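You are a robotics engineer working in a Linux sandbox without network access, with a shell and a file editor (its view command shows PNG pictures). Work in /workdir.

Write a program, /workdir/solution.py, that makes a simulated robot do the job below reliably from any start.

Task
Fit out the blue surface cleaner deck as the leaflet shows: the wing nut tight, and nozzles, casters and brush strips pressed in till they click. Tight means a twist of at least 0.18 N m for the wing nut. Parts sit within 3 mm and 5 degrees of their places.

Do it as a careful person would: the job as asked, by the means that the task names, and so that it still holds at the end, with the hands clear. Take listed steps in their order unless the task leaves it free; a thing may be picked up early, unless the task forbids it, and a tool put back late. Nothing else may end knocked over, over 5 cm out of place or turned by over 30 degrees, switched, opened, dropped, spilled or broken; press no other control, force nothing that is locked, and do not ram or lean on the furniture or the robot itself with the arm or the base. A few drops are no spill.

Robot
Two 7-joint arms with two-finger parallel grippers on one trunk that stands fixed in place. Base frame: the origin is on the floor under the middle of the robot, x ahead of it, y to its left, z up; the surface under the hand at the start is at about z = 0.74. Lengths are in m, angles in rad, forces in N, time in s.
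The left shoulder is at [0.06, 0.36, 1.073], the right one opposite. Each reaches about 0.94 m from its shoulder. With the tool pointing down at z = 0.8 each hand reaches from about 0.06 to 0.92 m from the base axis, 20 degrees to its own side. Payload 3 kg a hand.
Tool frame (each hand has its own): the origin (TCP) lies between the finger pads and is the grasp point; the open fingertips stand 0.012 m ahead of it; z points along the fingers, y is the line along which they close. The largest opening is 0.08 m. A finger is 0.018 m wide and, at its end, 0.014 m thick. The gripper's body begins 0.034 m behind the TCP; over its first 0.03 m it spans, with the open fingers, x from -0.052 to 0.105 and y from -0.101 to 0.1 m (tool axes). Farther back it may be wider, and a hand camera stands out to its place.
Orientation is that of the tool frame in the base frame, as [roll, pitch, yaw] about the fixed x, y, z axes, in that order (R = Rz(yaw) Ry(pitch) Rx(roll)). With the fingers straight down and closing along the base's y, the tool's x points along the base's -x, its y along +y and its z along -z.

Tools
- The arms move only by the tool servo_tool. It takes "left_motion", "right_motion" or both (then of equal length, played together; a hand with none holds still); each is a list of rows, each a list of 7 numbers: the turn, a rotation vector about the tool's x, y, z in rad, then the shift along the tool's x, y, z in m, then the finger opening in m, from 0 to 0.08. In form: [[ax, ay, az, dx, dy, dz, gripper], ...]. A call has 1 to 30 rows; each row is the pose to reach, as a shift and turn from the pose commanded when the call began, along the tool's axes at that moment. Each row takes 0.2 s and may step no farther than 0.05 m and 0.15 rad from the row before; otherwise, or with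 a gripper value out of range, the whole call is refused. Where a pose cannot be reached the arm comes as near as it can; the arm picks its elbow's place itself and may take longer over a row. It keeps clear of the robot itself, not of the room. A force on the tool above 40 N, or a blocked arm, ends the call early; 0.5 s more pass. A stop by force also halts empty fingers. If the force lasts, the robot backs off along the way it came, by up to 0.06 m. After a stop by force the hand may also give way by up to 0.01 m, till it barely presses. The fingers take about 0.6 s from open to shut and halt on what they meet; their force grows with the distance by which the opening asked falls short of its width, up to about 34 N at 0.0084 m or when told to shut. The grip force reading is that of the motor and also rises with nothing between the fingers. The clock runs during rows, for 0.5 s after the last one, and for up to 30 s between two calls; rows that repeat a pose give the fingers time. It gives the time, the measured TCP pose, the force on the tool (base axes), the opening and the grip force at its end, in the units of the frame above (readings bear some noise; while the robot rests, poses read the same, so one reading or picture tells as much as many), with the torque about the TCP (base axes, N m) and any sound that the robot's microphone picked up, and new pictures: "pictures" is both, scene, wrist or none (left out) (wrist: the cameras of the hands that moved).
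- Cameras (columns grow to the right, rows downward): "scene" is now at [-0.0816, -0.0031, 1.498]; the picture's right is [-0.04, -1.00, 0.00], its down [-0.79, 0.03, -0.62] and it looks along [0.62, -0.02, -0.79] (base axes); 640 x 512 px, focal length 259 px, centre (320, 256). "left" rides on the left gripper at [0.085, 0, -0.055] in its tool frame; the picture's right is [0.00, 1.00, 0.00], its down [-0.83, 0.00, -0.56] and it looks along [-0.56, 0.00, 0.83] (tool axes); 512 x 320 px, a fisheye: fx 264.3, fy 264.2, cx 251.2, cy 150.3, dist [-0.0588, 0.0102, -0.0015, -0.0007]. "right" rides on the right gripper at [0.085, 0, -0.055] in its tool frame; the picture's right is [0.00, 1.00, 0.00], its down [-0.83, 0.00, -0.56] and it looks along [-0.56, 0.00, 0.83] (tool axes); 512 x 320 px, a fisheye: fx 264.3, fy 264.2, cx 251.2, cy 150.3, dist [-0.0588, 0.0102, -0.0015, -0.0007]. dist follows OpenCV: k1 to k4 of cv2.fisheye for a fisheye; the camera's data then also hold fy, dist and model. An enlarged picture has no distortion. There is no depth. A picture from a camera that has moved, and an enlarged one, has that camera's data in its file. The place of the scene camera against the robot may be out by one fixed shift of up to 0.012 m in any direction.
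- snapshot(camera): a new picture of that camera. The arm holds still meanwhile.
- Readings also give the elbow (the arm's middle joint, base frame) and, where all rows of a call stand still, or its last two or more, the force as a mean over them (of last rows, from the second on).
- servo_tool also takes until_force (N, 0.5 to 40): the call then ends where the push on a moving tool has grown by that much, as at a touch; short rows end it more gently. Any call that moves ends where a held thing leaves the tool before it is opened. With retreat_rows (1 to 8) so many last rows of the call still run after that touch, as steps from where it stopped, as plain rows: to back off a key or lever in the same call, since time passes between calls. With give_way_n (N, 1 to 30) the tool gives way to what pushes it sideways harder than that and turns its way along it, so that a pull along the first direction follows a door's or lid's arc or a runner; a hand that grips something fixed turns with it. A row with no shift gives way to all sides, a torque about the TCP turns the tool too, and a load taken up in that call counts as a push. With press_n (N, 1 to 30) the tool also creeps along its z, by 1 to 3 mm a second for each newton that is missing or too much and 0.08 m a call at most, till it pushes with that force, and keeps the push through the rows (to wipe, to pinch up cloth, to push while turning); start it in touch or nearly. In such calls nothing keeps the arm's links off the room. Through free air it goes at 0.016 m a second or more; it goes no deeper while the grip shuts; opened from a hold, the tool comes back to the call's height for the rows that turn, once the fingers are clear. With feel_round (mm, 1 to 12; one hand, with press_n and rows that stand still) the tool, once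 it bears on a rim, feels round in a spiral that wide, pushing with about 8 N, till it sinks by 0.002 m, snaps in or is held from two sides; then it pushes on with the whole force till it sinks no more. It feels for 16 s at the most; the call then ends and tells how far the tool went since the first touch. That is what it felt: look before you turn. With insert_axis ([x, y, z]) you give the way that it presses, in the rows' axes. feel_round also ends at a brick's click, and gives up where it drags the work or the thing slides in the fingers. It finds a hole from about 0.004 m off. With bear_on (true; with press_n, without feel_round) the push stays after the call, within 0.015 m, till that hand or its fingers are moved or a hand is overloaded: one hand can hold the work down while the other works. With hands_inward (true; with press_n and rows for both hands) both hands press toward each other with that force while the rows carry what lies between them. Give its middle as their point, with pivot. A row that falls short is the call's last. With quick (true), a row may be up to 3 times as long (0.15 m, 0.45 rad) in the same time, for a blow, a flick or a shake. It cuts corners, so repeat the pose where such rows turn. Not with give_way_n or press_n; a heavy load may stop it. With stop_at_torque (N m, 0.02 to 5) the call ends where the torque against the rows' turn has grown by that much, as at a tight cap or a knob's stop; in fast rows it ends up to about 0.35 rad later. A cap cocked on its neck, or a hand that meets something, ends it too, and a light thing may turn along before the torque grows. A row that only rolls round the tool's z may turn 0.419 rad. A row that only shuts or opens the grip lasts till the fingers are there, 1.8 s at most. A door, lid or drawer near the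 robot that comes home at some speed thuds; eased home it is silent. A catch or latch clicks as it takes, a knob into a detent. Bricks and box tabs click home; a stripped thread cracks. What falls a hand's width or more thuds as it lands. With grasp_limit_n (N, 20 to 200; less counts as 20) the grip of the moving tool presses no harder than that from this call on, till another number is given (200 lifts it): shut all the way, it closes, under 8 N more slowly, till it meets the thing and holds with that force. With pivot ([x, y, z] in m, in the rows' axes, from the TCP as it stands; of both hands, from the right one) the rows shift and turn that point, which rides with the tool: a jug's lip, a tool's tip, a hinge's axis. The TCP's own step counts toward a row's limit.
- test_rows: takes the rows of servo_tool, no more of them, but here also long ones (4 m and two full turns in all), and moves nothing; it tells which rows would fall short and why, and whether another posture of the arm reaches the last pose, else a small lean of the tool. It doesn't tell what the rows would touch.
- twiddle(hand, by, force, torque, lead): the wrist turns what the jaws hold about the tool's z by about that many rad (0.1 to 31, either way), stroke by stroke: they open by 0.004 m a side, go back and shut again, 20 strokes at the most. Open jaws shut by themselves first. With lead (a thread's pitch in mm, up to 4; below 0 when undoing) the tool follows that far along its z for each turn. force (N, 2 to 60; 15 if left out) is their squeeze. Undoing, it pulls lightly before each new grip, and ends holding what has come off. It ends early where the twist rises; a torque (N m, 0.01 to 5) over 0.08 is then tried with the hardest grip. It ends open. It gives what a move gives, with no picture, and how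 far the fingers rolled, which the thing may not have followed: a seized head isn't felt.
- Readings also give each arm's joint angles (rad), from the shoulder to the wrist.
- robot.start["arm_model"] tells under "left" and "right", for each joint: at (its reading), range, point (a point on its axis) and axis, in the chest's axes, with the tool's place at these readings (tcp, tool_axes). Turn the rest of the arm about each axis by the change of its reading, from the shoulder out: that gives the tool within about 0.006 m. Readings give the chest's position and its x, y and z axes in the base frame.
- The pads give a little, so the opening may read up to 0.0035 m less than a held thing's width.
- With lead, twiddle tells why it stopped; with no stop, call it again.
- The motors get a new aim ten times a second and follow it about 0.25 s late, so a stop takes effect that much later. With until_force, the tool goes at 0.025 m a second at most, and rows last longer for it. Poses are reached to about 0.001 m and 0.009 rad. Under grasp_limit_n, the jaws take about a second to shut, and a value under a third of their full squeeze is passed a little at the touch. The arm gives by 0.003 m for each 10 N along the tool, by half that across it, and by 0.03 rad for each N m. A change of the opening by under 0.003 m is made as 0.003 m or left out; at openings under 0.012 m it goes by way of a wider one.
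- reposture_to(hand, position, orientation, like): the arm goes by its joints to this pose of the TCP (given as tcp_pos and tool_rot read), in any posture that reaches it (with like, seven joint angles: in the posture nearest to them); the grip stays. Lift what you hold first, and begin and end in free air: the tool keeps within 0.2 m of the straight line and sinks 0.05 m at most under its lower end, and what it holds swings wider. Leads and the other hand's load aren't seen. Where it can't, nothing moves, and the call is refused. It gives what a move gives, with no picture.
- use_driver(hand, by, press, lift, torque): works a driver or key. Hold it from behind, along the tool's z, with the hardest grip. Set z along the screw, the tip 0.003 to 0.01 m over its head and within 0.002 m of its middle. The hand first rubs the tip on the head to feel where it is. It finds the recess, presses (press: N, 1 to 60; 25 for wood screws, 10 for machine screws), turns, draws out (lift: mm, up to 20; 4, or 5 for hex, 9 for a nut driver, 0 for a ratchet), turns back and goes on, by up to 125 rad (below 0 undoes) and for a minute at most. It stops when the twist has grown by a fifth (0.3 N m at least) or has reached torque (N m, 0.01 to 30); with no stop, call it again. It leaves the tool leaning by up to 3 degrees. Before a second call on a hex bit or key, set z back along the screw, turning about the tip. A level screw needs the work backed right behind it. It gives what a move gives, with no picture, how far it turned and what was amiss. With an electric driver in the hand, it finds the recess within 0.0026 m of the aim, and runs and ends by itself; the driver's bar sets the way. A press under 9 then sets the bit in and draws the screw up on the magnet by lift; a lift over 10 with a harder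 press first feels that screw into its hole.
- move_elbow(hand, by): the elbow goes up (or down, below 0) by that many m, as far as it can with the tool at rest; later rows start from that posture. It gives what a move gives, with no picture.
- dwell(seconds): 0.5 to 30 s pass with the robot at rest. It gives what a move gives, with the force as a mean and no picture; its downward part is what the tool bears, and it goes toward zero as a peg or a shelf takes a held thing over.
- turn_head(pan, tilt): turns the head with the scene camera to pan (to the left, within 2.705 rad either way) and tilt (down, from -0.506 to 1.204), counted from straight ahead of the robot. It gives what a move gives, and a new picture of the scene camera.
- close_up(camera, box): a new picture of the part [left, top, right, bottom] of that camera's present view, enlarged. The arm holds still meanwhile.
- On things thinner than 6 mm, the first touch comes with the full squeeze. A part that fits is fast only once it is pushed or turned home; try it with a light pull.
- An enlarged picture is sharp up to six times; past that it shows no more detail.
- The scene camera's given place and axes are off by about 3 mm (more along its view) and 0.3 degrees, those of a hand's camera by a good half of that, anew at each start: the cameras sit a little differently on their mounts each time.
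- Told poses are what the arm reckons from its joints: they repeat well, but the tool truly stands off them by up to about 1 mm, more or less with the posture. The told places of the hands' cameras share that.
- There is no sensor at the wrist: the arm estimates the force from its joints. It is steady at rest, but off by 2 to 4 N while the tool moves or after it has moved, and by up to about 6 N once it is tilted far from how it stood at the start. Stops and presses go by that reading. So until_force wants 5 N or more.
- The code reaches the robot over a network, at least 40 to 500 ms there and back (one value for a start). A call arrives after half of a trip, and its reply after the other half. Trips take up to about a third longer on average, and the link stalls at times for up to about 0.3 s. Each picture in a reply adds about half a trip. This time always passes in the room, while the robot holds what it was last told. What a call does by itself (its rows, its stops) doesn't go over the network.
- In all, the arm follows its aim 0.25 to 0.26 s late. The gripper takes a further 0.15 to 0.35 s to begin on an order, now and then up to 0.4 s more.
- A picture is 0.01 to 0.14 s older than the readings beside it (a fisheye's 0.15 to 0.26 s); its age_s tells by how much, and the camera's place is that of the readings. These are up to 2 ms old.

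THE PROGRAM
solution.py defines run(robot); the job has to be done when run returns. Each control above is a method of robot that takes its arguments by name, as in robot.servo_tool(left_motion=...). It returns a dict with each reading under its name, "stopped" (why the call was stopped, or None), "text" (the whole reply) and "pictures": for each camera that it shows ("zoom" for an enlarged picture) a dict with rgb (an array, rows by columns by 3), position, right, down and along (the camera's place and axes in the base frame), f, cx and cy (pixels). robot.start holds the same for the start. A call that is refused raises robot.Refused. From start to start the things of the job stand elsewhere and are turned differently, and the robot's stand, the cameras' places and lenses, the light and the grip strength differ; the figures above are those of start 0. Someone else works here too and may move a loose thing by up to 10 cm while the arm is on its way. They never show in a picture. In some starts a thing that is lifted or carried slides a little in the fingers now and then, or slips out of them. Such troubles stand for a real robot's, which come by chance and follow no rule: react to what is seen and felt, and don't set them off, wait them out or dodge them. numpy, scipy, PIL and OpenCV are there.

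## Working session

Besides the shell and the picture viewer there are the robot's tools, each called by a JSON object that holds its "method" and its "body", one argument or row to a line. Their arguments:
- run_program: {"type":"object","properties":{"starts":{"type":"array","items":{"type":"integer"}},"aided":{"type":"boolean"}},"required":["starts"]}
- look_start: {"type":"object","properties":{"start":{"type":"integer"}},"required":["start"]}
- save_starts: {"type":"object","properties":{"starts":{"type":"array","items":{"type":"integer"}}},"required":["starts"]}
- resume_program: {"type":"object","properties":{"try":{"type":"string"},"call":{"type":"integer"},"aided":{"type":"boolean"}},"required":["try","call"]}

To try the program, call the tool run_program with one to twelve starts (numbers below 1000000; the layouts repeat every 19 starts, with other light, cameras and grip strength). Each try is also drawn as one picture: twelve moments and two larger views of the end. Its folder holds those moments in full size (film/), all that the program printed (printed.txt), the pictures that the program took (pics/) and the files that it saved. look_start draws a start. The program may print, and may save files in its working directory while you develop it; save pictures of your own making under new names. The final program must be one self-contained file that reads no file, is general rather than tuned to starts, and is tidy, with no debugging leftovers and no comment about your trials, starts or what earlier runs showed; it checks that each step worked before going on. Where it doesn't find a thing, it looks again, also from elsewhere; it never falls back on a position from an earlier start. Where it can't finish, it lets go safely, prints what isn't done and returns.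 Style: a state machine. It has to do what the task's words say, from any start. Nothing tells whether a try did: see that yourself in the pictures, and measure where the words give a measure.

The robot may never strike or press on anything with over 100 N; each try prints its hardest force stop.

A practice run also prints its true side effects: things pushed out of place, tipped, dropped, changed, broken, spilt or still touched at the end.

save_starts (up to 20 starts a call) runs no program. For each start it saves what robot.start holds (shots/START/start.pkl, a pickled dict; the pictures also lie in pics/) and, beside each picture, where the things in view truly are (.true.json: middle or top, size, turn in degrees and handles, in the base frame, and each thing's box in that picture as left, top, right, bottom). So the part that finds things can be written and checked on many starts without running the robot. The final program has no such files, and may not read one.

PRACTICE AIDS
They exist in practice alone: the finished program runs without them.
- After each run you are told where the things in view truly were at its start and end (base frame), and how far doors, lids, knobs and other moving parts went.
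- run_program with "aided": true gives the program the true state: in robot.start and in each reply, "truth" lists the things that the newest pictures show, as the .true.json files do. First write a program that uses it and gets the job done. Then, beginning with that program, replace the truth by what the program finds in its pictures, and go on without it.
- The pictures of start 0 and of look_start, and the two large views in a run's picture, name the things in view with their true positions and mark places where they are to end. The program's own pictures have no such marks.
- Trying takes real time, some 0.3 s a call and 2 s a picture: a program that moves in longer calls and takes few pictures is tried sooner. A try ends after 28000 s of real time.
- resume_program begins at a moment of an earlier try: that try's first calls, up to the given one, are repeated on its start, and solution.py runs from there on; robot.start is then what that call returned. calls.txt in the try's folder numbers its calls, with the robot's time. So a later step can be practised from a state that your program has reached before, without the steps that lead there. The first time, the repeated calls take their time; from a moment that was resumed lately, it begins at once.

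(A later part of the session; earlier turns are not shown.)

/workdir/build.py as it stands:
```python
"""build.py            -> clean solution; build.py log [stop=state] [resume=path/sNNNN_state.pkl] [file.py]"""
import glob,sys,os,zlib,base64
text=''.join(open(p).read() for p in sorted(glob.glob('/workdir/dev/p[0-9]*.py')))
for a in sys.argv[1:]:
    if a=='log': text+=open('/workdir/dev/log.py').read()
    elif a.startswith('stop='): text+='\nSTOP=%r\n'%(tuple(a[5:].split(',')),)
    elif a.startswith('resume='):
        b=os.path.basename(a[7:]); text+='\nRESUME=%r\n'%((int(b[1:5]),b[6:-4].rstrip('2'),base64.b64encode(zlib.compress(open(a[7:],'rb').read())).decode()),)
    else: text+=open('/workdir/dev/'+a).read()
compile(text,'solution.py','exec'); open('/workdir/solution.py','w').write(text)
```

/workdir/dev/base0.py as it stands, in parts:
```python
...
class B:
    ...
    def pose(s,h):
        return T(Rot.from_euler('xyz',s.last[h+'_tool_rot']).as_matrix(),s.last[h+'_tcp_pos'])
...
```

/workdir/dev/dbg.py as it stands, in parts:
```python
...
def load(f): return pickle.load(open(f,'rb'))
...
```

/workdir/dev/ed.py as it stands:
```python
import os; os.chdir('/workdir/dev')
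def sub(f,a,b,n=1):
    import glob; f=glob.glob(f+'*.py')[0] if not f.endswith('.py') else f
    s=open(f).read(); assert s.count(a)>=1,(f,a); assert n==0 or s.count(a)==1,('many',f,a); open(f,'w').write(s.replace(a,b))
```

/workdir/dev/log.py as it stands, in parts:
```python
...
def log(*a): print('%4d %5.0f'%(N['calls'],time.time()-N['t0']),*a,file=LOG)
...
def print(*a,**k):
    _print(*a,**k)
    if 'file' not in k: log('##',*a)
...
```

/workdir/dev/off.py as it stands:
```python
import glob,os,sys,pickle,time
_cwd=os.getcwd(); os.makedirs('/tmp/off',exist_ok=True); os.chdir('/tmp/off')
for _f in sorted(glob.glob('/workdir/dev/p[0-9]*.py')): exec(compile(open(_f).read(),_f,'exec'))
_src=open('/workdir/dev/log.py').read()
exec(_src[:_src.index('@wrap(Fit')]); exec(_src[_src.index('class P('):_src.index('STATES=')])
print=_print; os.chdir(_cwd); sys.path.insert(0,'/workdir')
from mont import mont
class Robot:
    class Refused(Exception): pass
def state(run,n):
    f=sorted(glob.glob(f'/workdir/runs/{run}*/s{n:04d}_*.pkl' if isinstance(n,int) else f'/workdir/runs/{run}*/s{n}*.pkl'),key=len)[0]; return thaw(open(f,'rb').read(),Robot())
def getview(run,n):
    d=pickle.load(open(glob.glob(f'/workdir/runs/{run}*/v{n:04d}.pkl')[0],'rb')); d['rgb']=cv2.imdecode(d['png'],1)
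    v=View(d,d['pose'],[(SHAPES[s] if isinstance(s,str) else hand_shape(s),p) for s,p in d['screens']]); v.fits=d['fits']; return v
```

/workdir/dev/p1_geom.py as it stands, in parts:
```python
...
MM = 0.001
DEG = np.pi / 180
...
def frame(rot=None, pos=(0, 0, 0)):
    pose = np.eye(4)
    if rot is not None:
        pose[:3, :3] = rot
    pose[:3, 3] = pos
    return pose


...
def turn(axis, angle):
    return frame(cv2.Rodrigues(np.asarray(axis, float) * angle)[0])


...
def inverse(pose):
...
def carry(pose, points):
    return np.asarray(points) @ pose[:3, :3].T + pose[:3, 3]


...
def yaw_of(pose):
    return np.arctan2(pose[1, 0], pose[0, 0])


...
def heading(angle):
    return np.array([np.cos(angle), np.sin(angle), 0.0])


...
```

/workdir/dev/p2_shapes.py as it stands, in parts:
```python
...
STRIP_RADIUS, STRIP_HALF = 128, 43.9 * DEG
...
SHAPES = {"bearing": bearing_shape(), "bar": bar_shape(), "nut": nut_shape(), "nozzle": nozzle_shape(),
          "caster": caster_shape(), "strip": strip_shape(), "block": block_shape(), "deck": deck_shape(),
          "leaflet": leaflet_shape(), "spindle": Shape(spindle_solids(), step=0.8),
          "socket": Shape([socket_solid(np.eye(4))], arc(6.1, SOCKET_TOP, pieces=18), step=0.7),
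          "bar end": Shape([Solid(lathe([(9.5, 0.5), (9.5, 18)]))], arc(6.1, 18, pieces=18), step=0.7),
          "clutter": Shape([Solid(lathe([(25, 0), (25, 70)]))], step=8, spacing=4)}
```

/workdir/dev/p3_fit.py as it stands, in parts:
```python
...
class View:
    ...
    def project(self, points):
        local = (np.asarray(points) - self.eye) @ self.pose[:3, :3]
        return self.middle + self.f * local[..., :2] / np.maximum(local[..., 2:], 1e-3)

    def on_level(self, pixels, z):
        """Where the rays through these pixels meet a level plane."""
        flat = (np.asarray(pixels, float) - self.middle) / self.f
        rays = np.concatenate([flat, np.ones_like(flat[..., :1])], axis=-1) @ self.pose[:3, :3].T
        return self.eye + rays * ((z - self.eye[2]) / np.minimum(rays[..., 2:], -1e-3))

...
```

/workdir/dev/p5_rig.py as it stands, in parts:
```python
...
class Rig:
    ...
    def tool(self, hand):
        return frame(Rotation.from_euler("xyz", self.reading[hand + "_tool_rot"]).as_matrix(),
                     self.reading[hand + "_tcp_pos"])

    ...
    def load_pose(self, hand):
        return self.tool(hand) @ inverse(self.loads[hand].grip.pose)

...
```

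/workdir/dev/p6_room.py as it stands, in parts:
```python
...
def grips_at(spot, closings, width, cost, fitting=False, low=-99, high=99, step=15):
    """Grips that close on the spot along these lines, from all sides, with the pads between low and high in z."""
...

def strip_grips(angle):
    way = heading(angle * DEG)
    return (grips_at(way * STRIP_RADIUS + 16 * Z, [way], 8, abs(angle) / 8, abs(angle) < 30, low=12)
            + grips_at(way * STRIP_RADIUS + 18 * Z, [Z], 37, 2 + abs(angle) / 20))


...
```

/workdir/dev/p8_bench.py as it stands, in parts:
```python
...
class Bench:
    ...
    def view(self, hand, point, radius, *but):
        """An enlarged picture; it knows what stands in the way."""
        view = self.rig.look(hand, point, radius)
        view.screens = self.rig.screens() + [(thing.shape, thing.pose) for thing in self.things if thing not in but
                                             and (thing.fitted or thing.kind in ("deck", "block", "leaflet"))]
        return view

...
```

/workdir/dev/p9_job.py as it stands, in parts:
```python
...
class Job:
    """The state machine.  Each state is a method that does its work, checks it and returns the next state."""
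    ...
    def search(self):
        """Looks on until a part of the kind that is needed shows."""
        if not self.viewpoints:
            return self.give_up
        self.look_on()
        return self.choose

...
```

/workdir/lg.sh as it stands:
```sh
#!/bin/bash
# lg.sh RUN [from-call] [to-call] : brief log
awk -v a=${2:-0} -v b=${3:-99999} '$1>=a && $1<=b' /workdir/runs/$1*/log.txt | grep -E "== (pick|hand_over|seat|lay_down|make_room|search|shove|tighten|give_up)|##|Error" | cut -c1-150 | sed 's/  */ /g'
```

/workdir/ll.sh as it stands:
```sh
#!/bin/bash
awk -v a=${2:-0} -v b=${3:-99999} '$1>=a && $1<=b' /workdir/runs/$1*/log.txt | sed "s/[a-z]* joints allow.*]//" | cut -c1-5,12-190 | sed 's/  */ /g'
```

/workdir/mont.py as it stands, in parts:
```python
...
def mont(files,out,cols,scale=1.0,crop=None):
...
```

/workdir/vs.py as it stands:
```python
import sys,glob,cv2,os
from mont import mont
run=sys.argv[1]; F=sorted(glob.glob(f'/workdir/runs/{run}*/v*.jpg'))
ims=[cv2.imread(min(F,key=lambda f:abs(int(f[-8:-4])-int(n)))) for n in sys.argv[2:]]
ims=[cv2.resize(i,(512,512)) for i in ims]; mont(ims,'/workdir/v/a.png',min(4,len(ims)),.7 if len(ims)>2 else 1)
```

```bash
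cd /workdir; ./lg.sh 032_start1/ 2>/dev/null | tail -5; ls runs | grep 032; awk '$1>=560' runs/032_start1/log.txt | grep -E "==|##|view|in hand" | cut -c1-150 | head -70
```

```text
032_start0
032_start1
032_start11
032_start9
 570  1338      view 569 strip 0.96/0.96/1.00 leaflet 0.36/0.79/0.30 [0.617 0.369 0.758]
 570  1338      view 570 strip 0.97/0.97/1.00 [0.617 0.369 0.758]
 570  1338 == choose
 570  1342 == pick strip left tilt 0 cost 0.0 at [0.632, 0.378, 0.764] spot [128.0, 0.0, 16.0] w 8 
 573  1348      view 573 strip 0.74/0.74/1.00 [0.617 0.37  0.758]
 577  1353 == route
 577  1353 == seat strip left tilt 0 cost 0.0 at [0.594, -0.02, 0.833] spot [128.0, 0.0, 16.0] w 8 
 581  1365      in hand [ -0.1   0.1 -15.3] [-0.5 -0.4 -0.4]
 581  1365      view 581 strip 0.93/0.93/0.32 [ 0.575 -0.018  0.872]
 581  1365 ## seat: the strip has slid in the fingers
 581  1365 == recover
 582  1367      in hand [ 0.1 -0.  -0.3] [-0.1 -0.3 -0. ]
 582  1367      view 582 strip 0.83/0.83/0.32 [ 0.576 -0.021  0.872]
 582  1367 == route
 582  1368 == lay_down
 595  1392      view 594 strip 0.94/0.94/1.00 leaflet 0.34/0.87/0.32 [0.623 0.356 0.758]
 595  1392      view 595 strip 0.97/0.97/1.00 [0.619 0.365 0.758]
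 595  1392 == choose
 595  1395 == pick strip left tilt 0 cost 0.0 at [0.634, 0.374, 0.764] spot [128.0, 0.0, 16.0] w 8 
 598  1401      view 598 strip 0.71/0.71/1.00 [0.618 0.366 0.758]
 602  1405 == route
 602  1405 == seat strip left tilt 0 cost 0.0 at [0.594, -0.02, 0.833] spot [128.0, 0.0, 16.0] w 8 
 606  1414      in hand [ -0.3   0.  -15.2] [-0.3 -0.1 -0.7]
 606  1414      view 606 strip 0.91/0.91/0.33 [ 0.577 -0.019  0.871]
 606  1414 ## seat: the strip has slid in the fingers
 606  1414 == recover
 607  1416      in hand [-0.   0.  -0.3] [-0.2 -0.5 -0.1]
 607  1416      view 607 strip 0.91/0.91/0.32 [ 0.577 -0.019  0.872]
 607  1416 == route
 607  1417 == lay_down
 620  1438      view 619 strip 0.95/0.95/1.00 leaflet 0.33/0.68/0.30 [0.619 0.365 0.758]
 620  1438      view 620 strip 0.97/0.97/1.00 [0.619 0.365 0.758]
 620  1438 == choose
 620  1442 == pick strip left tilt 0 cost 0.0 at [0.636, 0.365, 0.764] spot [128.0, 0.0, 16.0] w 8 
 623  1447      view 623 strip 0.51/0.51/1.00 [0.619 0.364 0.758]
 627  1451 == route
 627  1451 == seat strip left tilt 0 cost 0.0 at [0.594, -0.02, 0.833] spot [128.0, 0.0, 16.0] w 8 
 631  1461      in hand [ -0.3   0.1 -15.2] [-0.6  0.6 -0.6]
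 631  1461      view 631 strip 0.89/0.89/0.33 [ 0.576 -0.021  0.871]
 631  1461 ## seat: the strip has slid in the fingers
 631  1461 == recover
 632  1463      in hand [-0.1  0.  -0.3] [-0.2 -0.4  0. ]
 632  1463      view 632 strip 0.87/0.87/0.32 [ 0.576 -0.021  0.871]
 632  1463 == route
 632  1464 == lay_down
 645  1483      view 644 strip 0.96/0.96/1.00 leaflet 0.33/0.68/0.30 [0.619 0.367 0.758]
 645  1483      view 645 strip 0.97/0.97/1.00 [0.619 0.367 0.758]
 645  1483 == choose
 645  1487 == pick strip left tilt 0 cost 0.0 at [0.636, 0.366, 0.764] spot [128.0, 0.0, 16.0] w 8 
 648  1494      view 648 strip 0.55/0.55/1.00 [0.62  0.366 0.758]
 652  1500 == route
 652  1500 == seat strip left tilt 0 cost 0.0 at [0.593, -0.02, 0.833] spot [128.0, 0.0, 16.0] w 8 
 656  1510      in hand [ -4.7  -0.  -15. ] [-0.1 -1.8  0. ]
 656  1510      view 656 strip 0.85/0.85/0.34 [ 0.576 -0.024  0.871]
 656  1510 ## seat: the strip has slid in the fingers
 656  1510 == recover
 657  1511      in hand [ 0.1  0.  -0.3] [-0.2 -0.1 -0. ]
 657  1511      view 657 strip 0.85/0.85/0.34 [ 0.576 -0.024  0.871]
 657  1511 == route
 657  1512 == lay_down
 670  1532      view 669 strip 0.95/0.95/1.00 leaflet 0.33/0.68/0.30 [0.618 0.372 0.758]
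 670  1532      view 670 strip 0.97/0.97/1.00 [0.618 0.372 0.758]
 670  1532 == choose
 670  1535 == pick strip left tilt 0 cost 0.0 at [0.635, 0.372, 0.764] spot [128.0, 0.0, 16.0] w 8 
 673  1543      view 673 strip 0.54/0.54/1.00 [0.62  0.371 0.758]
 677  1548 == route
 677  1549 == seat strip left tilt 0 cost 0.0 at [0.594, -0.021, 0.833] spot [128.0, 0.0, 16.0] w 8 
 681  1559      in hand [ -0.8   0.  -15.5] [-0.2  0.7 -1.6]
 681  1559      view 681 strip 0.85/0.85/0.32 [ 0.576 -0.022  0.872]
 681  1559 ## seat: the strip has slid in the fingers
```

```bash
cd /workdir; python vs.py 032_start1/ 573 581 582 2>/dev/null || python - <<'E'
import cv2,glob
from mont import mont
ims=[cv2.imread(f'/workdir/runs/032_start1/v{n:04d}.jpg') for n in (573,581,582)]
print([i.shape for i in ims])
mont(ims,'/workdir/v/a.png',3,1)
E
cat mont.py; ls runs/032_start1 | grep -v '^[vs][0-9]'
```

```text
[(512, 512, 3), (512, 512, 3), (512, 512, 3)]
import sys,cv2,numpy as np
def mont(files,out,cols,scale=1.0,crop=None):
    ims=[]
    for f in files:
        im=cv2.imread(f) if isinstance(f,str) else f
        if crop: im=im[crop[1]:crop[3],crop[0]:crop[2]]
        if scale!=1: im=cv2.resize(im,None,fx=scale,fy=scale,interpolation=cv2.INTER_CUBIC if scale>1 else cv2.INTER_AREA)
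        im=im.copy()
        if isinstance(f,str): cv2.putText(im,f[-34:],(3,12),0,0.4,(0,255,255),1)
        ims.append(im)
    h=max(i.shape[0] for i in ims);w=max(i.shape[1] for i in ims)
    rows=(len(ims)+cols-1)//cols
    M=np.zeros((rows*h,cols*w,3),np.uint8)
    for k,i in enumerate(ims): M[k//cols*h:k//cols*h+i.shape[0],k%cols*w:k%cols*w+i.shape[1]]=i
    cv2.imwrite(out,M)
if __name__=='__main__':
    mont(sys.argv[4:],sys.argv[1],int(sys.argv[2]),float(sys.argv[3]))
calls.txt
film
film.png
log.txt
pics
printed.txt
solution.py
```

View /workdir/v/a.png

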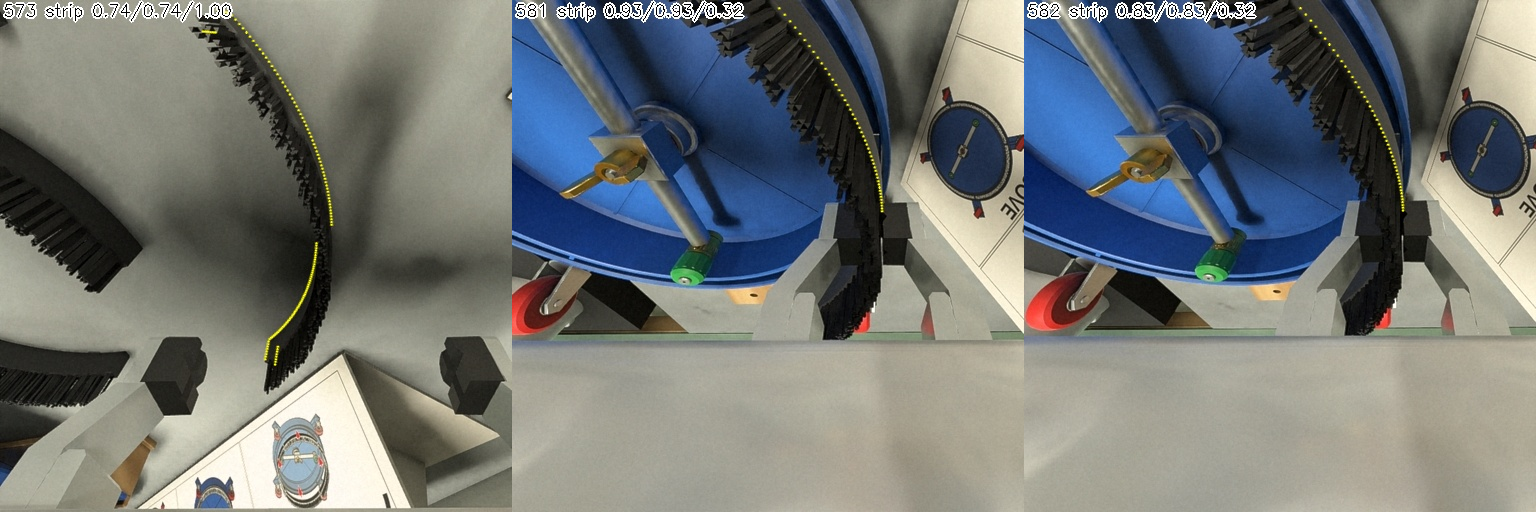

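```bash
cd /workdir; cat > /tmp/a.py <<'E'
exec(open('/workdir/dev/off.py').read())
ims=[]
for run,n in (('032_start1/',581),('032_start1/',570)):
    import glob
    d=pickle.load(open(f'/workdir/runs/{run}v{n:04d}.pkl','rb')); rgb=cv2.imdecode(d['png'],1)[:,:,::-1]
    im=(255*(rgb/255.)**0.55).astype(np.uint8)
    ims.append(cv2.resize(im[:340,150:490] if n==581 else im[60:450,60:450],(800,800),interpolation=cv2.INTER_CUBIC))
mont(ims,'/workdir/v/a.png',2,1)
E
python /tmp/a.py
```

```text
(no output)
```

View /workdir/v/a.png

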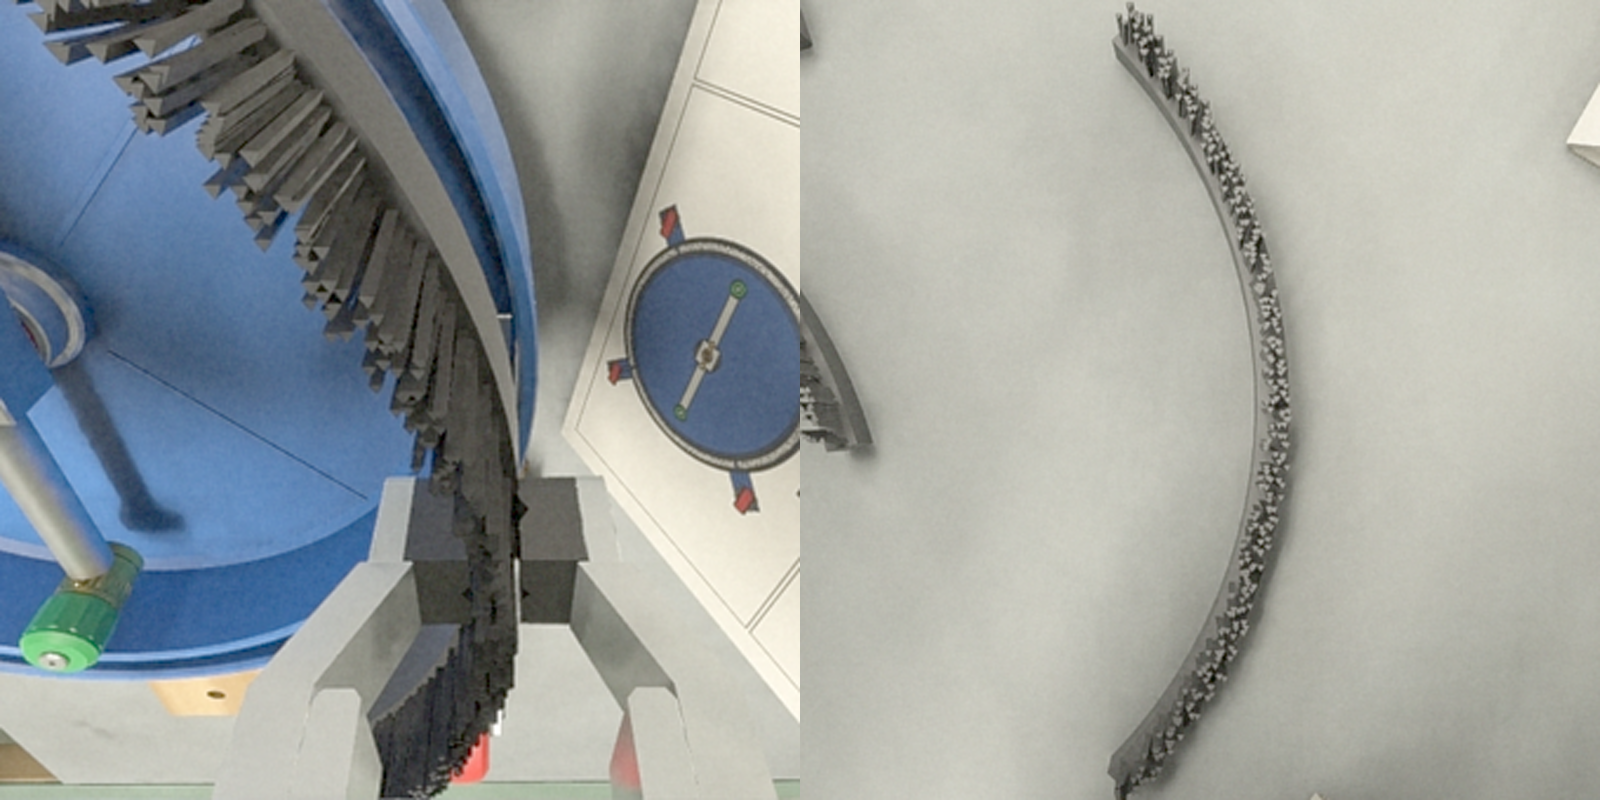

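```bash
cd /workdir; for r in runs/03[0-2]*; do python - $r <<'E'
import sys,re
kind=''
for l in open(sys.argv[1]+'/log.txt'):
    m=re.search(r'== (pick|seat) (\w+)',l)
    if m: kind=m.group(2)
    if 'in hand' in l and kind!='strip':
        v=[float(x) for x in re.findall(r'-?\d+\.\d*',l.split('in hand')[1])]
        if max(map(abs,v[:3]))>2.5 or max(map(abs,v[3:]))>6: print(sys.argv[1][5:],l.split()[0],kind,v)
E
done; grep -h "slipped" runs/03[0-2]*/log.txt | cut -c1-90 | head -20
```

```text
030_start0 103 bar [-3.0, -0.1, 1.2, 0.5, -1.2, -0.2]
030_start0 147 nut [1.1, 0.0, 0.0, 0.2, 6.4, -0.2]
030_start0 166 nut [0.0, -0.1, 0.4, 2.0, 0.4, 15.2]
030_start9 328 caster [-5.0, -0.3, 0.1, 0.0, -1.8, -0.2]
030_start9 338 caster [3.4, -0.5, -0.9, 1.5, 1.7, 0.7]
030_start9 400 caster [3.4, 0.3, -1.5, -0.1, 12.2, -0.3]
031_start0 104 bar [1.4, 0.3, 4.6, -0.2, 1.0, 0.1]
031_start0 340 caster [2.6, 0.2, -2.0, -0.0, -0.5, -0.9]
032_start1 131 nut [0.4, 0.2, -1.6, -2.0, 8.5, 2.1]
032_start1 451 caster [-1.2, -0.3, 3.7, 3.5, 6.9, 0.1]
032_start9 365 caster [1.3, -0.4, -2.8, -1.6, 1.2, 0.6]
 102   198 ## pick: the nut has slipped out of the right hand
  63   146 ## seat: the bearing has slipped out of the right hand
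  58   142 ## seat: the bearing has slipped out of the left hand
  81   192 ## seat: the bar has slipped out of the right hand
 501  1057 ## lay_down: the caster has slipped out of the right hand
```

```bash
cd /workdir/dev; python - <<'E'
from ed import *
sub('p6','''def strip_grips(angle):
    way = heading(angle * DEG)
    return (grips_at(way * STRIP_RADIUS + 16 * Z, [way], 8, abs(angle) / 8, abs(angle) < 30, low=12)
            + grips_at(way * STRIP_RADIUS + 18 * Z, [Z], 37, 2 + abs(angle) / 20))
''','''def strip_end(grip):
    """The end of a strip that lies on the hand camera's side, in the strip's frame."""
    return STRIP_RADIUS * MM * heading(np.sign(grip.pose[1, 0]) * STRIP_HALF) + 8 * MM * Z


def strip_grips(angle):
    """A strip is fitted only with one of its ends in the hand camera's view."""
    way = heading(angle * DEG)
    grips = grips_at(way * STRIP_RADIUS + 16 * Z, [way], 8, abs(abs(angle) - 12) / 8, abs(angle) < 30, low=12)
    for grip in grips:
        x, _, z = carry(inverse(grip.pose), strip_end(grip)) / MM - [85, 0, -55]
        grip.fitting &= bool(x < -0.15 * z)
    return grips + grips_at(way * STRIP_RADIUS + 18 * Z, [Z], 37, 2 + abs(angle) / 20)
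''')
E
cat > x_strip.py <<'E'
OFF=[4,0,0,0]
def _ml(s,hand,eyes=None):
    load=s.rig.loads[hand]; P=s.rig.load_pose(hand)
    e=carry(P,strip_end(load.grip)); t=s.rig.tool(hand)[:3,3]
    s.bench.view(hand,0.6*e+0.4*t,0.06); s.bench.view(hand,e,0.02)
    pickle.dump((P,s.rig.tool(hand)),open('ih%04d.pkl'%N['calls'],'wb'))
    return False
Job.measure_load=_ml
_ss=Job.sight_seat
def _s2(s,hand,seat):
    r=_ss(s,hand,seat); k=sum(1 for x in s.steps if x.kind=='strip' and x.thing)
    log('nominal',carry(r,SHAPES['strip'].centre).round(4),yaw_of(r)/DEG)
    return r@turn(Z,OFF[k]/128)
Job.sight_seat=_s2
E
cd ..; ls runs/032_start1/s057*; python build.py log resume=runs/032_start1/s0570_choose.pkl x_strip.py
```

```text
runs/032_start1/s0570_choose.pkl
runs/032_start1/s0570_pick.pkl
runs/032_start1/s0577_route.pkl
runs/032_start1/s0577_seat.pkl
```

{"method": "resume_program", "body": {
  "try": "032_start1",
  "call": 570
}}

```text
start 1: the program ran to its end; ended at 1611 s after 211 calls; force stops 1, the hardest at 40 N; side effects: sc brush3 is still touched; picture: runs/033_start1/film.png
truly, at the start (base frame, m): ball bearing middle [0.356, -0.334, 0.744], turned -69.0 degrees; spray bar middle [0.552, -0.438, 0.749], turned -160.0 degrees; wing nut middle [0.324, -0.455, 0.747], turned 77.0 degrees; cleaner nozzle middle [0.415, -0.423, 0.75], turned -177.0 degrees; cleaner nozzle middle [0.291, -0.288, 0.75], turned -30.0 degrees; stem caster middle [0.671, -0.199, 0.753], turned -35.0 degrees; stem caster middle [0.732, -0.295, 0.753], turned 112.0 degrees; stem caster middle [0.382, -0.189, 0.753], turned 91.0 degrees; stem caster middle [0.27, -0.182, 0.753], turned 23.0 degrees; brush strip middle [0.398, 0.415, 0.758], turned 1.0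 degrees; brush strip middle [0.469, 0.21, 0.758], turned 176.0 degrees; brush strip middle [0.46, 0.288, 0.758], turned 0.0 degrees; brush strip middle [0.46, 0.338, 0.758], turned 0.0 degrees; leaflet middle [0.749, 0.08, 0.873], turned -99.0 degrees; cleaner deck middle [0.465, -0.02, 0.79], turned -90.0 degrees; parts block middle [0.495, -0.275, 0.751], turned -90.0 degrees
truly, at the end (base frame, m): ball bearing middle [0.464, -0.02, 0.796], turned 111.0 degrees; spray bar middle [0.464, -0.02, 0.81], turned -90.0 degrees; wing nut middle [0.464, -0.02, 0.827], turned 17.0 degrees; cleaner nozzle middle [0.464, 0.072, 0.82], turned 158.0 degrees; cleaner nozzle middle [0.464, -0.112, 0.82], turned -97.0 degrees; stem caster middle [0.347, -0.142, 0.82], turned -90.0 degrees; stem caster middle [0.582, -0.142, 0.82], turned -90.0 degrees; stem caster middle [0.347, 0.093, 0.82], turned -90.0 degrees; stem caster middle [0.581, 0.093, 0.82], turned -90.0 degrees; brush strip middle [0.398, 0.415, 0.758], turned 1.0 degrees; brush strip middle [0.469, 0.21, 0.758], turned 176.0 degrees; brush strip middle [0.617, 0.37, 0.758], turned -61.0 degrees; brush strip middle [0.322, 0.66, 1.074], turned -12.0 degrees; pressure knob middle [0.49, 0.68, 0.825], turned -90.0 degrees; new piston middle [0.43, 0.515, 0.772], turned -90.0 degrees; piston collar middle [0.43, 0.515, 0.747], turned -90.0 degrees
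seat: the strip did not go home
seat: the strip did not go home
seat: the strip did not go home
seat: the strip did not go home
seat: the strip did not go home
seat: the strip did not go home
seat: the strip did not go home
seat: the strip did not go home
seat: the strip did not go home
not done: strip, strip, strip, strip
```

```bash
cd /workdir; ./ll.sh 033_start1 570 606 | cut -c1-170; python vs.py 033_start1 581 582 583; ls runs/033_start1/ih*
```

```text
 570 == choose
 570 == pick strip left tilt 0 cost 0.6 at [0.433, 0.352, 0.764] spot [125.0, 27.0, 16.0] w 8 
 571 repos l dt 9.6 [0.6594, 0.4516, 1.0036] F [-0.2, 0.5, -2.3] Tz -0.01 w 0.08 j7 0.007 
 572 repos l dt 2.9 [0.4327, 0.3524, 0.9803] F [1.2, 1.2, -1.1] Tz -0.15 w 0.08 j7 0.805 
 573 servo l dt 1.9 [0.4326, 0.3536, 0.8236] F [-0.2, 0.2, -2.8] Tz -0.1 w 0.08 j7 0.916 
 574 view 574 strip 0.64/0.64/1.00 [0.46 0.339 0.758]
 575 servo l dt 2.6 [0.4337, 0.3523, 0.7868] F [1.8, 1.8, -2.2] Tz -0.07 w 0.0241 j7 1.084 
 576 servo l {'until_force': 10} dt 1.9 [0.4327, 0.353, 0.7648] F [1.7, 1.0, -1.3] Tz -0.03 w 0.0241 j7 1.173 
 577 servo l dt 1.6 [0.4327, 0.3532, 0.764] F [1.0, 0.7, -1.3] Tz 0.02 w 0.0076 j7 1.161 
 577 - strip [0.46 0.339 0.758]
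 578 servo l dt 2.1 [0.4331, 0.3532, 0.824] F [0.2, 1.0, -2.4] Tz -0.07 w 0.0076 j7 0.901 
 578 == route
 578 == seat strip left tilt 0 cost 0.0 at [0.591, 0.007, 0.833] spot [125.0, 27.0, 16.0] w 8 
 579 servo l dt 3.0 [0.4318, 0.3534, 0.9801] F [1.5, 0.8, -1.7] Tz -0.1 w 0.0076 j7 0.794 
 580 repos l dt 3.1 [0.6893, 0.2884, 1.0543] F [-0.4, 0.9, -2.2] Tz 0.06 w 0.0076 j7 0.005 
 581 repos l dt 2.3 [0.6538, 0.1401, 0.9876] F [1.5, 1.7, -1.3] Tz -0.16 w 0.0076 j7 -0.368 
 582 repos l dt 2.3 [0.5915, 0.0071, 0.9803] F [0.6, 0.8, -1.9] Tz -0.2 w 0.0076 j7 -0.764 
 583 servo l dt 1.8 [0.5909, 0.0068, 0.8615] F [2.6, 0.6, -2.8] Tz -0.12 w 0.0076 j7 -0.75 
 586 seat moved [-0.3 -0.2 0. ]
 586 nominal [ 0.576 -0.02 0.827] 0.011526218769036912
 586 view 584 
 586 view 585 
 586 view 586 deck 0.46/0.46/0.29 [ 0.466 -0.02 0.784]
 587 servo l dt 3.5 [0.5898, 0.0105, 0.8483] F [1.5, 0.8, -1.5] Tz 0.01 w 0.0076 j7 -0.717 
 587 over 15.3 [ 0. -0.2] [-0.1 -0.3 0.1]
 588 servo l {'until_force': 7} dt 1.7 [0.5897, 0.0103, 0.8407] F [1.3, -0.8, -2.7] Tz 0.0 w 0.0076 j7 -0.709 stopped in row 2 (left hand): the force on the tool changed 
 588 over 7.6 [-0. -0.6] [ 0.3 -0.2 0.3]
 589 servo l {'press_n': 9} dt 2.1 [0.5906, 0.0094, 0.8372] F [0.4, 0.8, 8.9] Tz -0.01 w 0.0078 j7 -0.714 
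 589 over 4.2 [ 0.7 -1.6] [0.4 0.2 0.3]
 589 over 4.2 [ 0.7 -1.6] [0.4 0.2 0.3]
 590 servo l {'press_n': 14} dt 2.0 [0.591, 0.0092, 0.8367] F [1.2, 1.5, 13.8] Tz -0.05 w 0.0078 j7 -0.716 
 591 servo l {'press_n': 19} dt 2.1 [0.5914, 0.0088, 0.8359] F [-0.3, 2.7, 17.9] Tz -0.08 w 0.008 j7 -0.719 
 592 servo l {'press_n': 24} dt 2.1 [0.5913, 0.0083, 0.8364] F [-4.8, 2.0, 23.2] Tz -0.15 w 0.0078 j7 -0.721 
 593 servo l {'press_n': 30} dt 2.1 [0.5914, 0.008, 0.8363] F [-6.8, 3.5, 28.9] Tz -0.17 w 0.0078 j7 -0.721 
 593 over 3.5 [ 1.4 -2.6] [-0.2 -0. -0. ]
 594 servo l {'until_force': 15} dt 2.0 [0.5901, 0.01, 0.8419] F [2.2, 0.8, -2.1] Tz -0.12 w 0.0076 j7 -0.707 
 594 ## seat: the strip did not go home
 594 == recover
 596 view 595 
 596 view 596 
 596 == route
 596 == seat strip left tilt 0 cost 0.0 at [0.591, 0.007, 0.833] spot [125.0, 27.0, 16.0] w 8 
 597 servo l dt 2.6 [0.5914, 0.007, 0.8626] F [0.5, 0.7, -2.7] Tz -0.04 w 0.0076 j7 -0.75 
 600 seat moved [-0.3 -0.2 0. ]
 600 nominal [ 0.576 -0.02 0.827] 0.011526218769036912
 600 view 598 
 600 view 599 
 600 view 600 deck 0.44/0.44/0.29 [ 0.466 -0.02 0.784]
 601 servo l dt 3.6 [0.5902, 0.0107, 0.8478] F [1.5, 1.1, -1.8] Tz -0.05 w 0.0076 j7 -0.717 
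 601 over 14.9 [0.3 0.2] [-0.1 -0.2 -0. ]
 602 servo l {'until_force': 7} dt 1.7 [0.5898, 0.0098, 0.8376] F [0.0, 1.7, -1.2] Tz -0.17 w 0.0076 j7 -0.71 stopped in row 2 (left hand): the force on the tool changed 
 602 over 4.7 [ 0. -1.4] [-0. -0.1 0.3]
 602 over 4.7 [ 0. -1.4] [-0. -0.1 0.3]
 602 over 4.7 [ 0. -1.4] [-0. -0.1 0.3]
 603 servo l {'press_n': 14} dt 2.1 [0.591, 0.0091, 0.8361] F [-0.3, 2.2, 13.2] Tz -0.23 w 0.0078 j7 -0.717 
 604 servo l {'press_n': 19} dt 2.2 [0.5916, 0.0088, 0.8353] F [-2.9, 3.1, 18.6] Tz -0.24 w 0.008 j7 -0.723 
 605 servo l {'press_n': 24} dt 2.0 [0.5913, 0.0082, 0.8362] F [-4.4, 5.3, 23.5] Tz -0.19 w 0.0078 j7 -0.721 
 606 servo l {'press_n': 30} dt 1.6 [0.5908, 0.0076, 0.8323] F [-3.7, 0.2, 1.7] Tz -0.16 w 0.0076 j7 -0.724 stopped in row 3 (left hand): the force on the tool passed its
 606 over -0.3 [ 0.6 -3. ] [-0.6 0.2 -0.1]
runs/033_start1/ih0585.pkl
runs/033_start1/ih0596.pkl
runs/033_start1/ih0599.pkl
runs/033_start1/ih0636.pkl
runs/033_start1/ih0647.pkl
runs/033_start1/ih0650.pkl
runs/033_start1/ih0660.pkl
runs/033_start1/ih0663.pkl
runs/033_start1/ih0701.pkl
runs/033_start1/ih0712.pkl
runs/033_start1/ih0715.pkl
runs/033_start1/ih0726.pkl
runs/033_start1/ih0729.pkl
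runs/033_start1/ih0767.pkl
```

View /workdir/v/a.png

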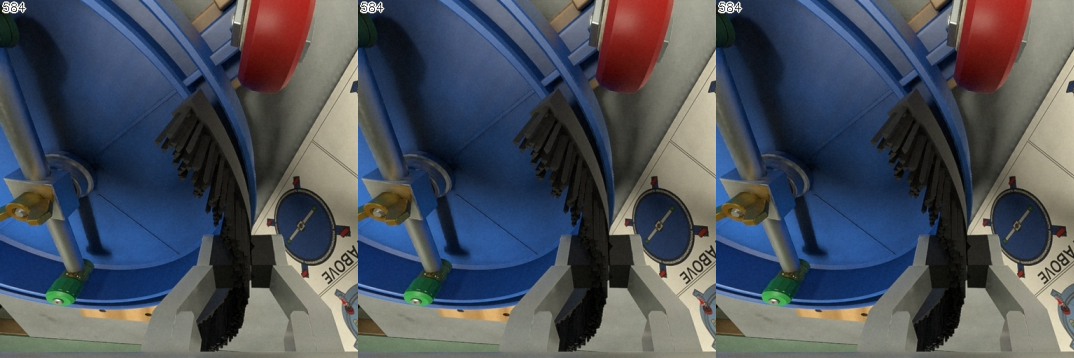

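```bash
cd /workdir; ./ll.sh 033_start1 606 636 | cut -c1-170 | grep -v repos; cat > /tmp/a.py <<'E'
exec(open('/workdir/dev/off.py').read())
ims=[]
for n in (584,585):
    v=getview('033_start1',n); rgb=v.rgb[:,:,::-1]
    im=(255*(rgb/255.)**0.6).astype(np.uint8)
    ims.append(cv2.resize(im,(800,800),interpolation=cv2.INTER_CUBIC))
mont(ims,'/workdir/v/a.png',2,1)
E
python /tmp/a.py
```

```text
 606 servo l {'press_n': 30} dt 1.6 [0.5908, 0.0076, 0.8323] F [-3.7, 0.2, 1.7] Tz -0.16 w 0.0076 j7 -0.724 stopped in row 3 (left hand): the force on the tool passed its
 606 over -0.3 [ 0.6 -3. ] [-0.6 0.2 -0.1]
 607 servo l {'until_force': 15} dt 2.1 [0.5915, 0.0078, 0.8577] F [1.1, 0.7, -2.5] Tz -0.16 w 0.0076 j7 -0.721 
 607 ## seat: the strip did not go home
 607 == recover
 607 == lay_down
 608 servo l dt 4.3 [0.5908, 0.0083, 0.9805] F [0.7, 1.2, -2.4] Tz -0.06 w 0.0076 j7 -0.728 
 611 servo l dt 2.1 [0.5584, 0.307, 0.8143] F [0.3, 1.0, -1.3] Tz 0.02 w 0.0076 j7 -2.218 
 612 servo l dt 1.2 [0.5588, 0.3066, 0.7789] F [0.7, -0.1, -1.4] Tz -0.01 w 0.0076 j7 -2.206 
 613 servo l {'until_force': 6} dt 1.7 [0.5589, 0.3075, 0.7639] F [1.0, 1.0, -0.6] Tz -0.08 w 0.0076 j7 -2.197 
 614 servo l dt 1.5 [0.5586, 0.3076, 0.7636] F [-0.1, 0.4, -1.5] Tz -0.07 w 0.0176 j7 -2.196 
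 615 servo l dt 1.8 [0.5582, 0.3074, 0.8234] F [1.4, 0.9, -1.9] Tz -0.12 w 0.0176 j7 -2.218 
 615 - strip [0.528 0.306 0.758]
 616 servo l dt 2.5 [0.5581, 0.3077, 0.9799] F [1.0, 0.9, -2.1] Tz 0.03 w 0.0176 j7 -2.293 
 619 servo l dt 1.3 [0.547, 0.2718, 0.9763] F [0.6, 0.4, -1.7] Tz -0.1 w 0.0176 j7 -0.562 
 620 servo l dt 1.9 [0.547, 0.2717, 0.9765] F [0.5, 0.5, -1.7] Tz -0.1 w 0.08 j7 -0.562 
 620 aim [0.06 0.33 0. ] left
 622 + strip [0.529 0.305 0.758] yaw -60 z [-0. -0. 1.]
 622 view 621 strip 0.95/0.95/1.00 leaflet 0.18/1.00/0.14 [0.529 0.305 0.758]
 622 view 622 strip 0.97/0.97/1.00 [0.529 0.305 0.758]
 622 == choose
 622 == pick strip left tilt 0 cost 0.0 at [0.559, 0.305, 0.764] spot [125.0, 27.0, 16.0] w 8 
 625 servo l dt 1.9 [0.5586, 0.305, 0.8236] F [0.8, 0.4, -1.8] Tz -0.07 w 0.08 j7 -2.368 
 626 view 626 strip 0.48/0.48/1.00 [0.53 0.305 0.758]
 627 servo l dt 2.5 [0.5608, 0.3046, 0.7867] F [0.9, -0.2, -1.1] Tz -0.07 w 0.0235 j7 -2.372 
 628 servo l {'until_force': 10} dt 2.1 [0.5597, 0.3053, 0.7642] F [1.1, 0.3, -2.1] Tz -0.07 w 0.0235 j7 -2.396 
 629 servo l dt 1.4 [0.5598, 0.3052, 0.7645] F [1.8, 0.1, -1.0] Tz -0.04 w 0.0076 j7 -2.395 
 629 - strip [0.53 0.305 0.758]
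 630 servo l dt 2.1 [0.5595, 0.3053, 0.8244] F [2.0, 1.2, -2.9] Tz 0.06 w 0.0076 j7 -2.37 
 630 == route
 630 == seat strip left tilt 0 cost 0.0 at [0.591, 0.006, 0.833] spot [125.0, 27.0, 16.0] w 8 
 631 servo l dt 2.9 [0.5592, 0.3055, 0.9797] F [0.3, 0.2, -1.8] Tz -0.13 w 0.0076 j7 -2.328 
 634 servo l dt 1.8 [0.5903, 0.0071, 0.8615] F [1.8, 0.5, -2.9] Tz 0.0 w 0.0076 j7 -0.756 
```

View /workdir/v/a.png

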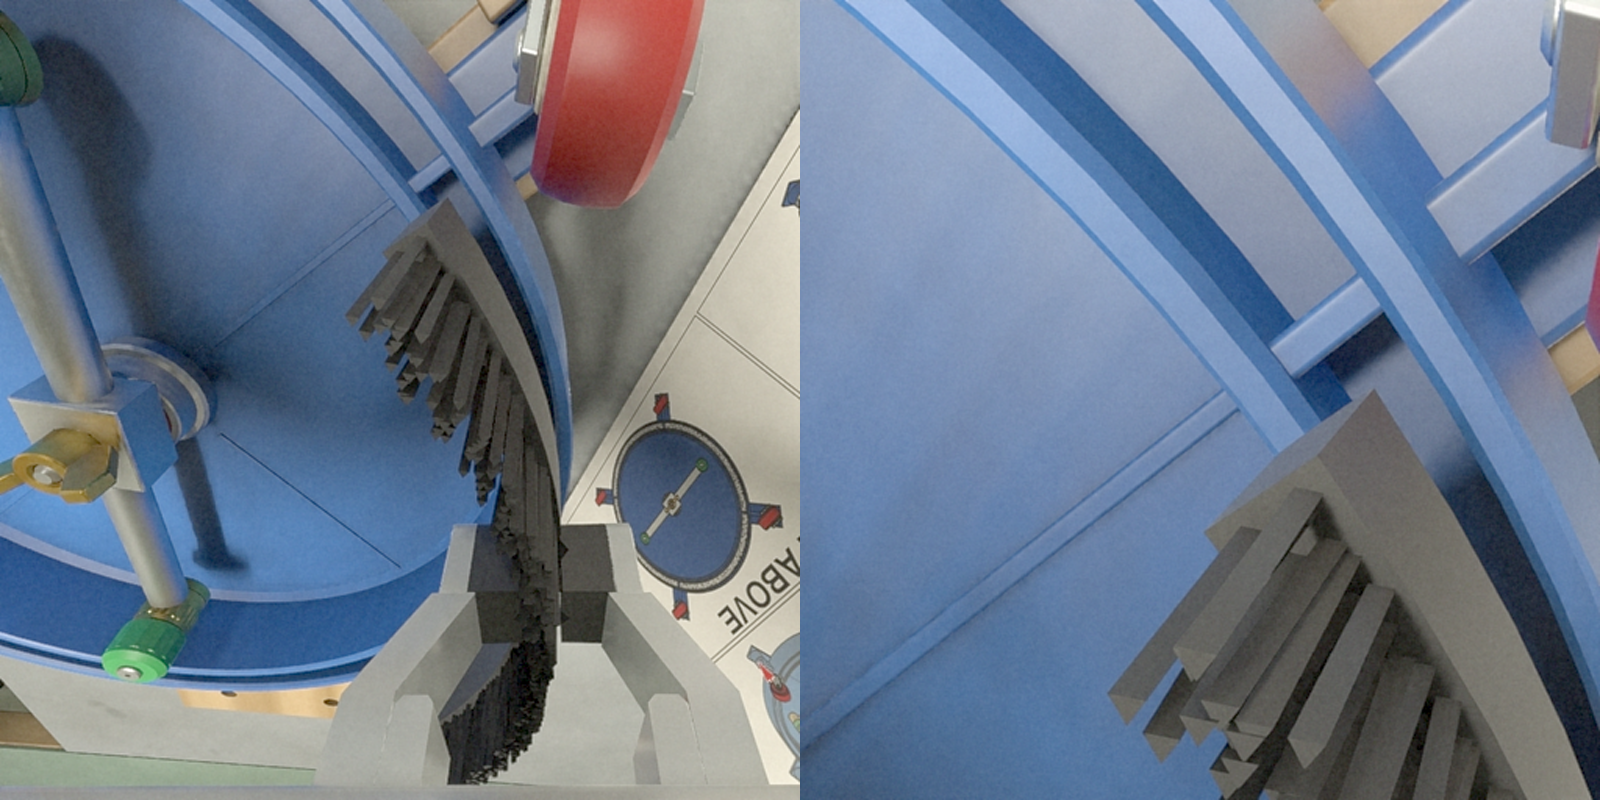

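```bash
cd /workdir; cat > /tmp/a.py <<'E'
exec(open('/workdir/dev/off.py').read())
v=getview('033_start1',585); P,T=pickle.load(open('/workdir/runs/033_start1/ih0585.pkl','rb'))
j=state('033_start1','0578_seat'); D=j.bench.deck.pose
k=800/512
for r,z in ((132,0),(132,15.6),(124,15.6),(124,0)):
    print(r,z,(v.project(carry(P,(r*heading(STRIP_HALF)+z*Z)*MM))+.5)*k+[800,0])
def back(u,w,z,pose):
    p=carry(inverse(pose),v.on_level(np.array([u-800,w])/k-.5,carry(pose,(0,0,z*MM))[2]))/MM
    return np.hypot(*p[:2]).round(1),(np.arctan2(p[1],p[0])/DEG).round(2)
print('strip',back(1375,390,0,P),back(1318,457,15.6,P),back(1318,457,16,P),back(1203,530,15.6,P))
for z in (80,78,76):
    print(z,[back(*q,z,D) for q in ((1270,347),(1295,378),(1360,274),(1385,310))])
print([back(*q,80,D) for q in ((1100,207),(1100,175),(1100,150),(1250,100),(1250,135),(1250,85))])
E
python /tmp/a.py
```

```text
132 0 [1344.138  383.161]
132 15.6 [1286.618  447.36 ]
124 15.6 [1171.241  530.633]
124 0 [1246.468  454.35 ]
strip (np.float64(133.5), np.float64(43.34)) (np.float64(133.2), np.float64(43.39)) (np.float64(133.3), np.float64(43.4)) (np.float64(125.6), np.float64(43.51))
80 [(np.float64(123.7), np.float64(135.83)), (np.float64(123.8), np.float64(134.6)), (np.float64(132.5), np.float64(135.81)), (np.float64(132.5), np.float64(134.59))]
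78 [(np.float64(123.1), np.float64(135.84)), (np.float64(123.2), np.float64(134.58)), (np.float64(132.0), np.float64(135.81)), (np.float64(132.0), np.float64(134.56))]
76 [(np.float64(122.4), np.float64(135.85)), (np.float64(122.5), np.float64(134.56)), (np.float64(131.6), np.float64(135.82)), (np.float64(131.5), np.float64(134.54))]
[(np.float64(120.9), np.float64(142.17)), (np.float64(122.5), np.float64(142.72)), (np.float64(123.8), np.float64(143.13)), (np.float64(133.8), np.float64(141.0)), (np.float64(132.3), np.float64(140.42)), (np.float64(134.5), np.float64(141.23))]
```

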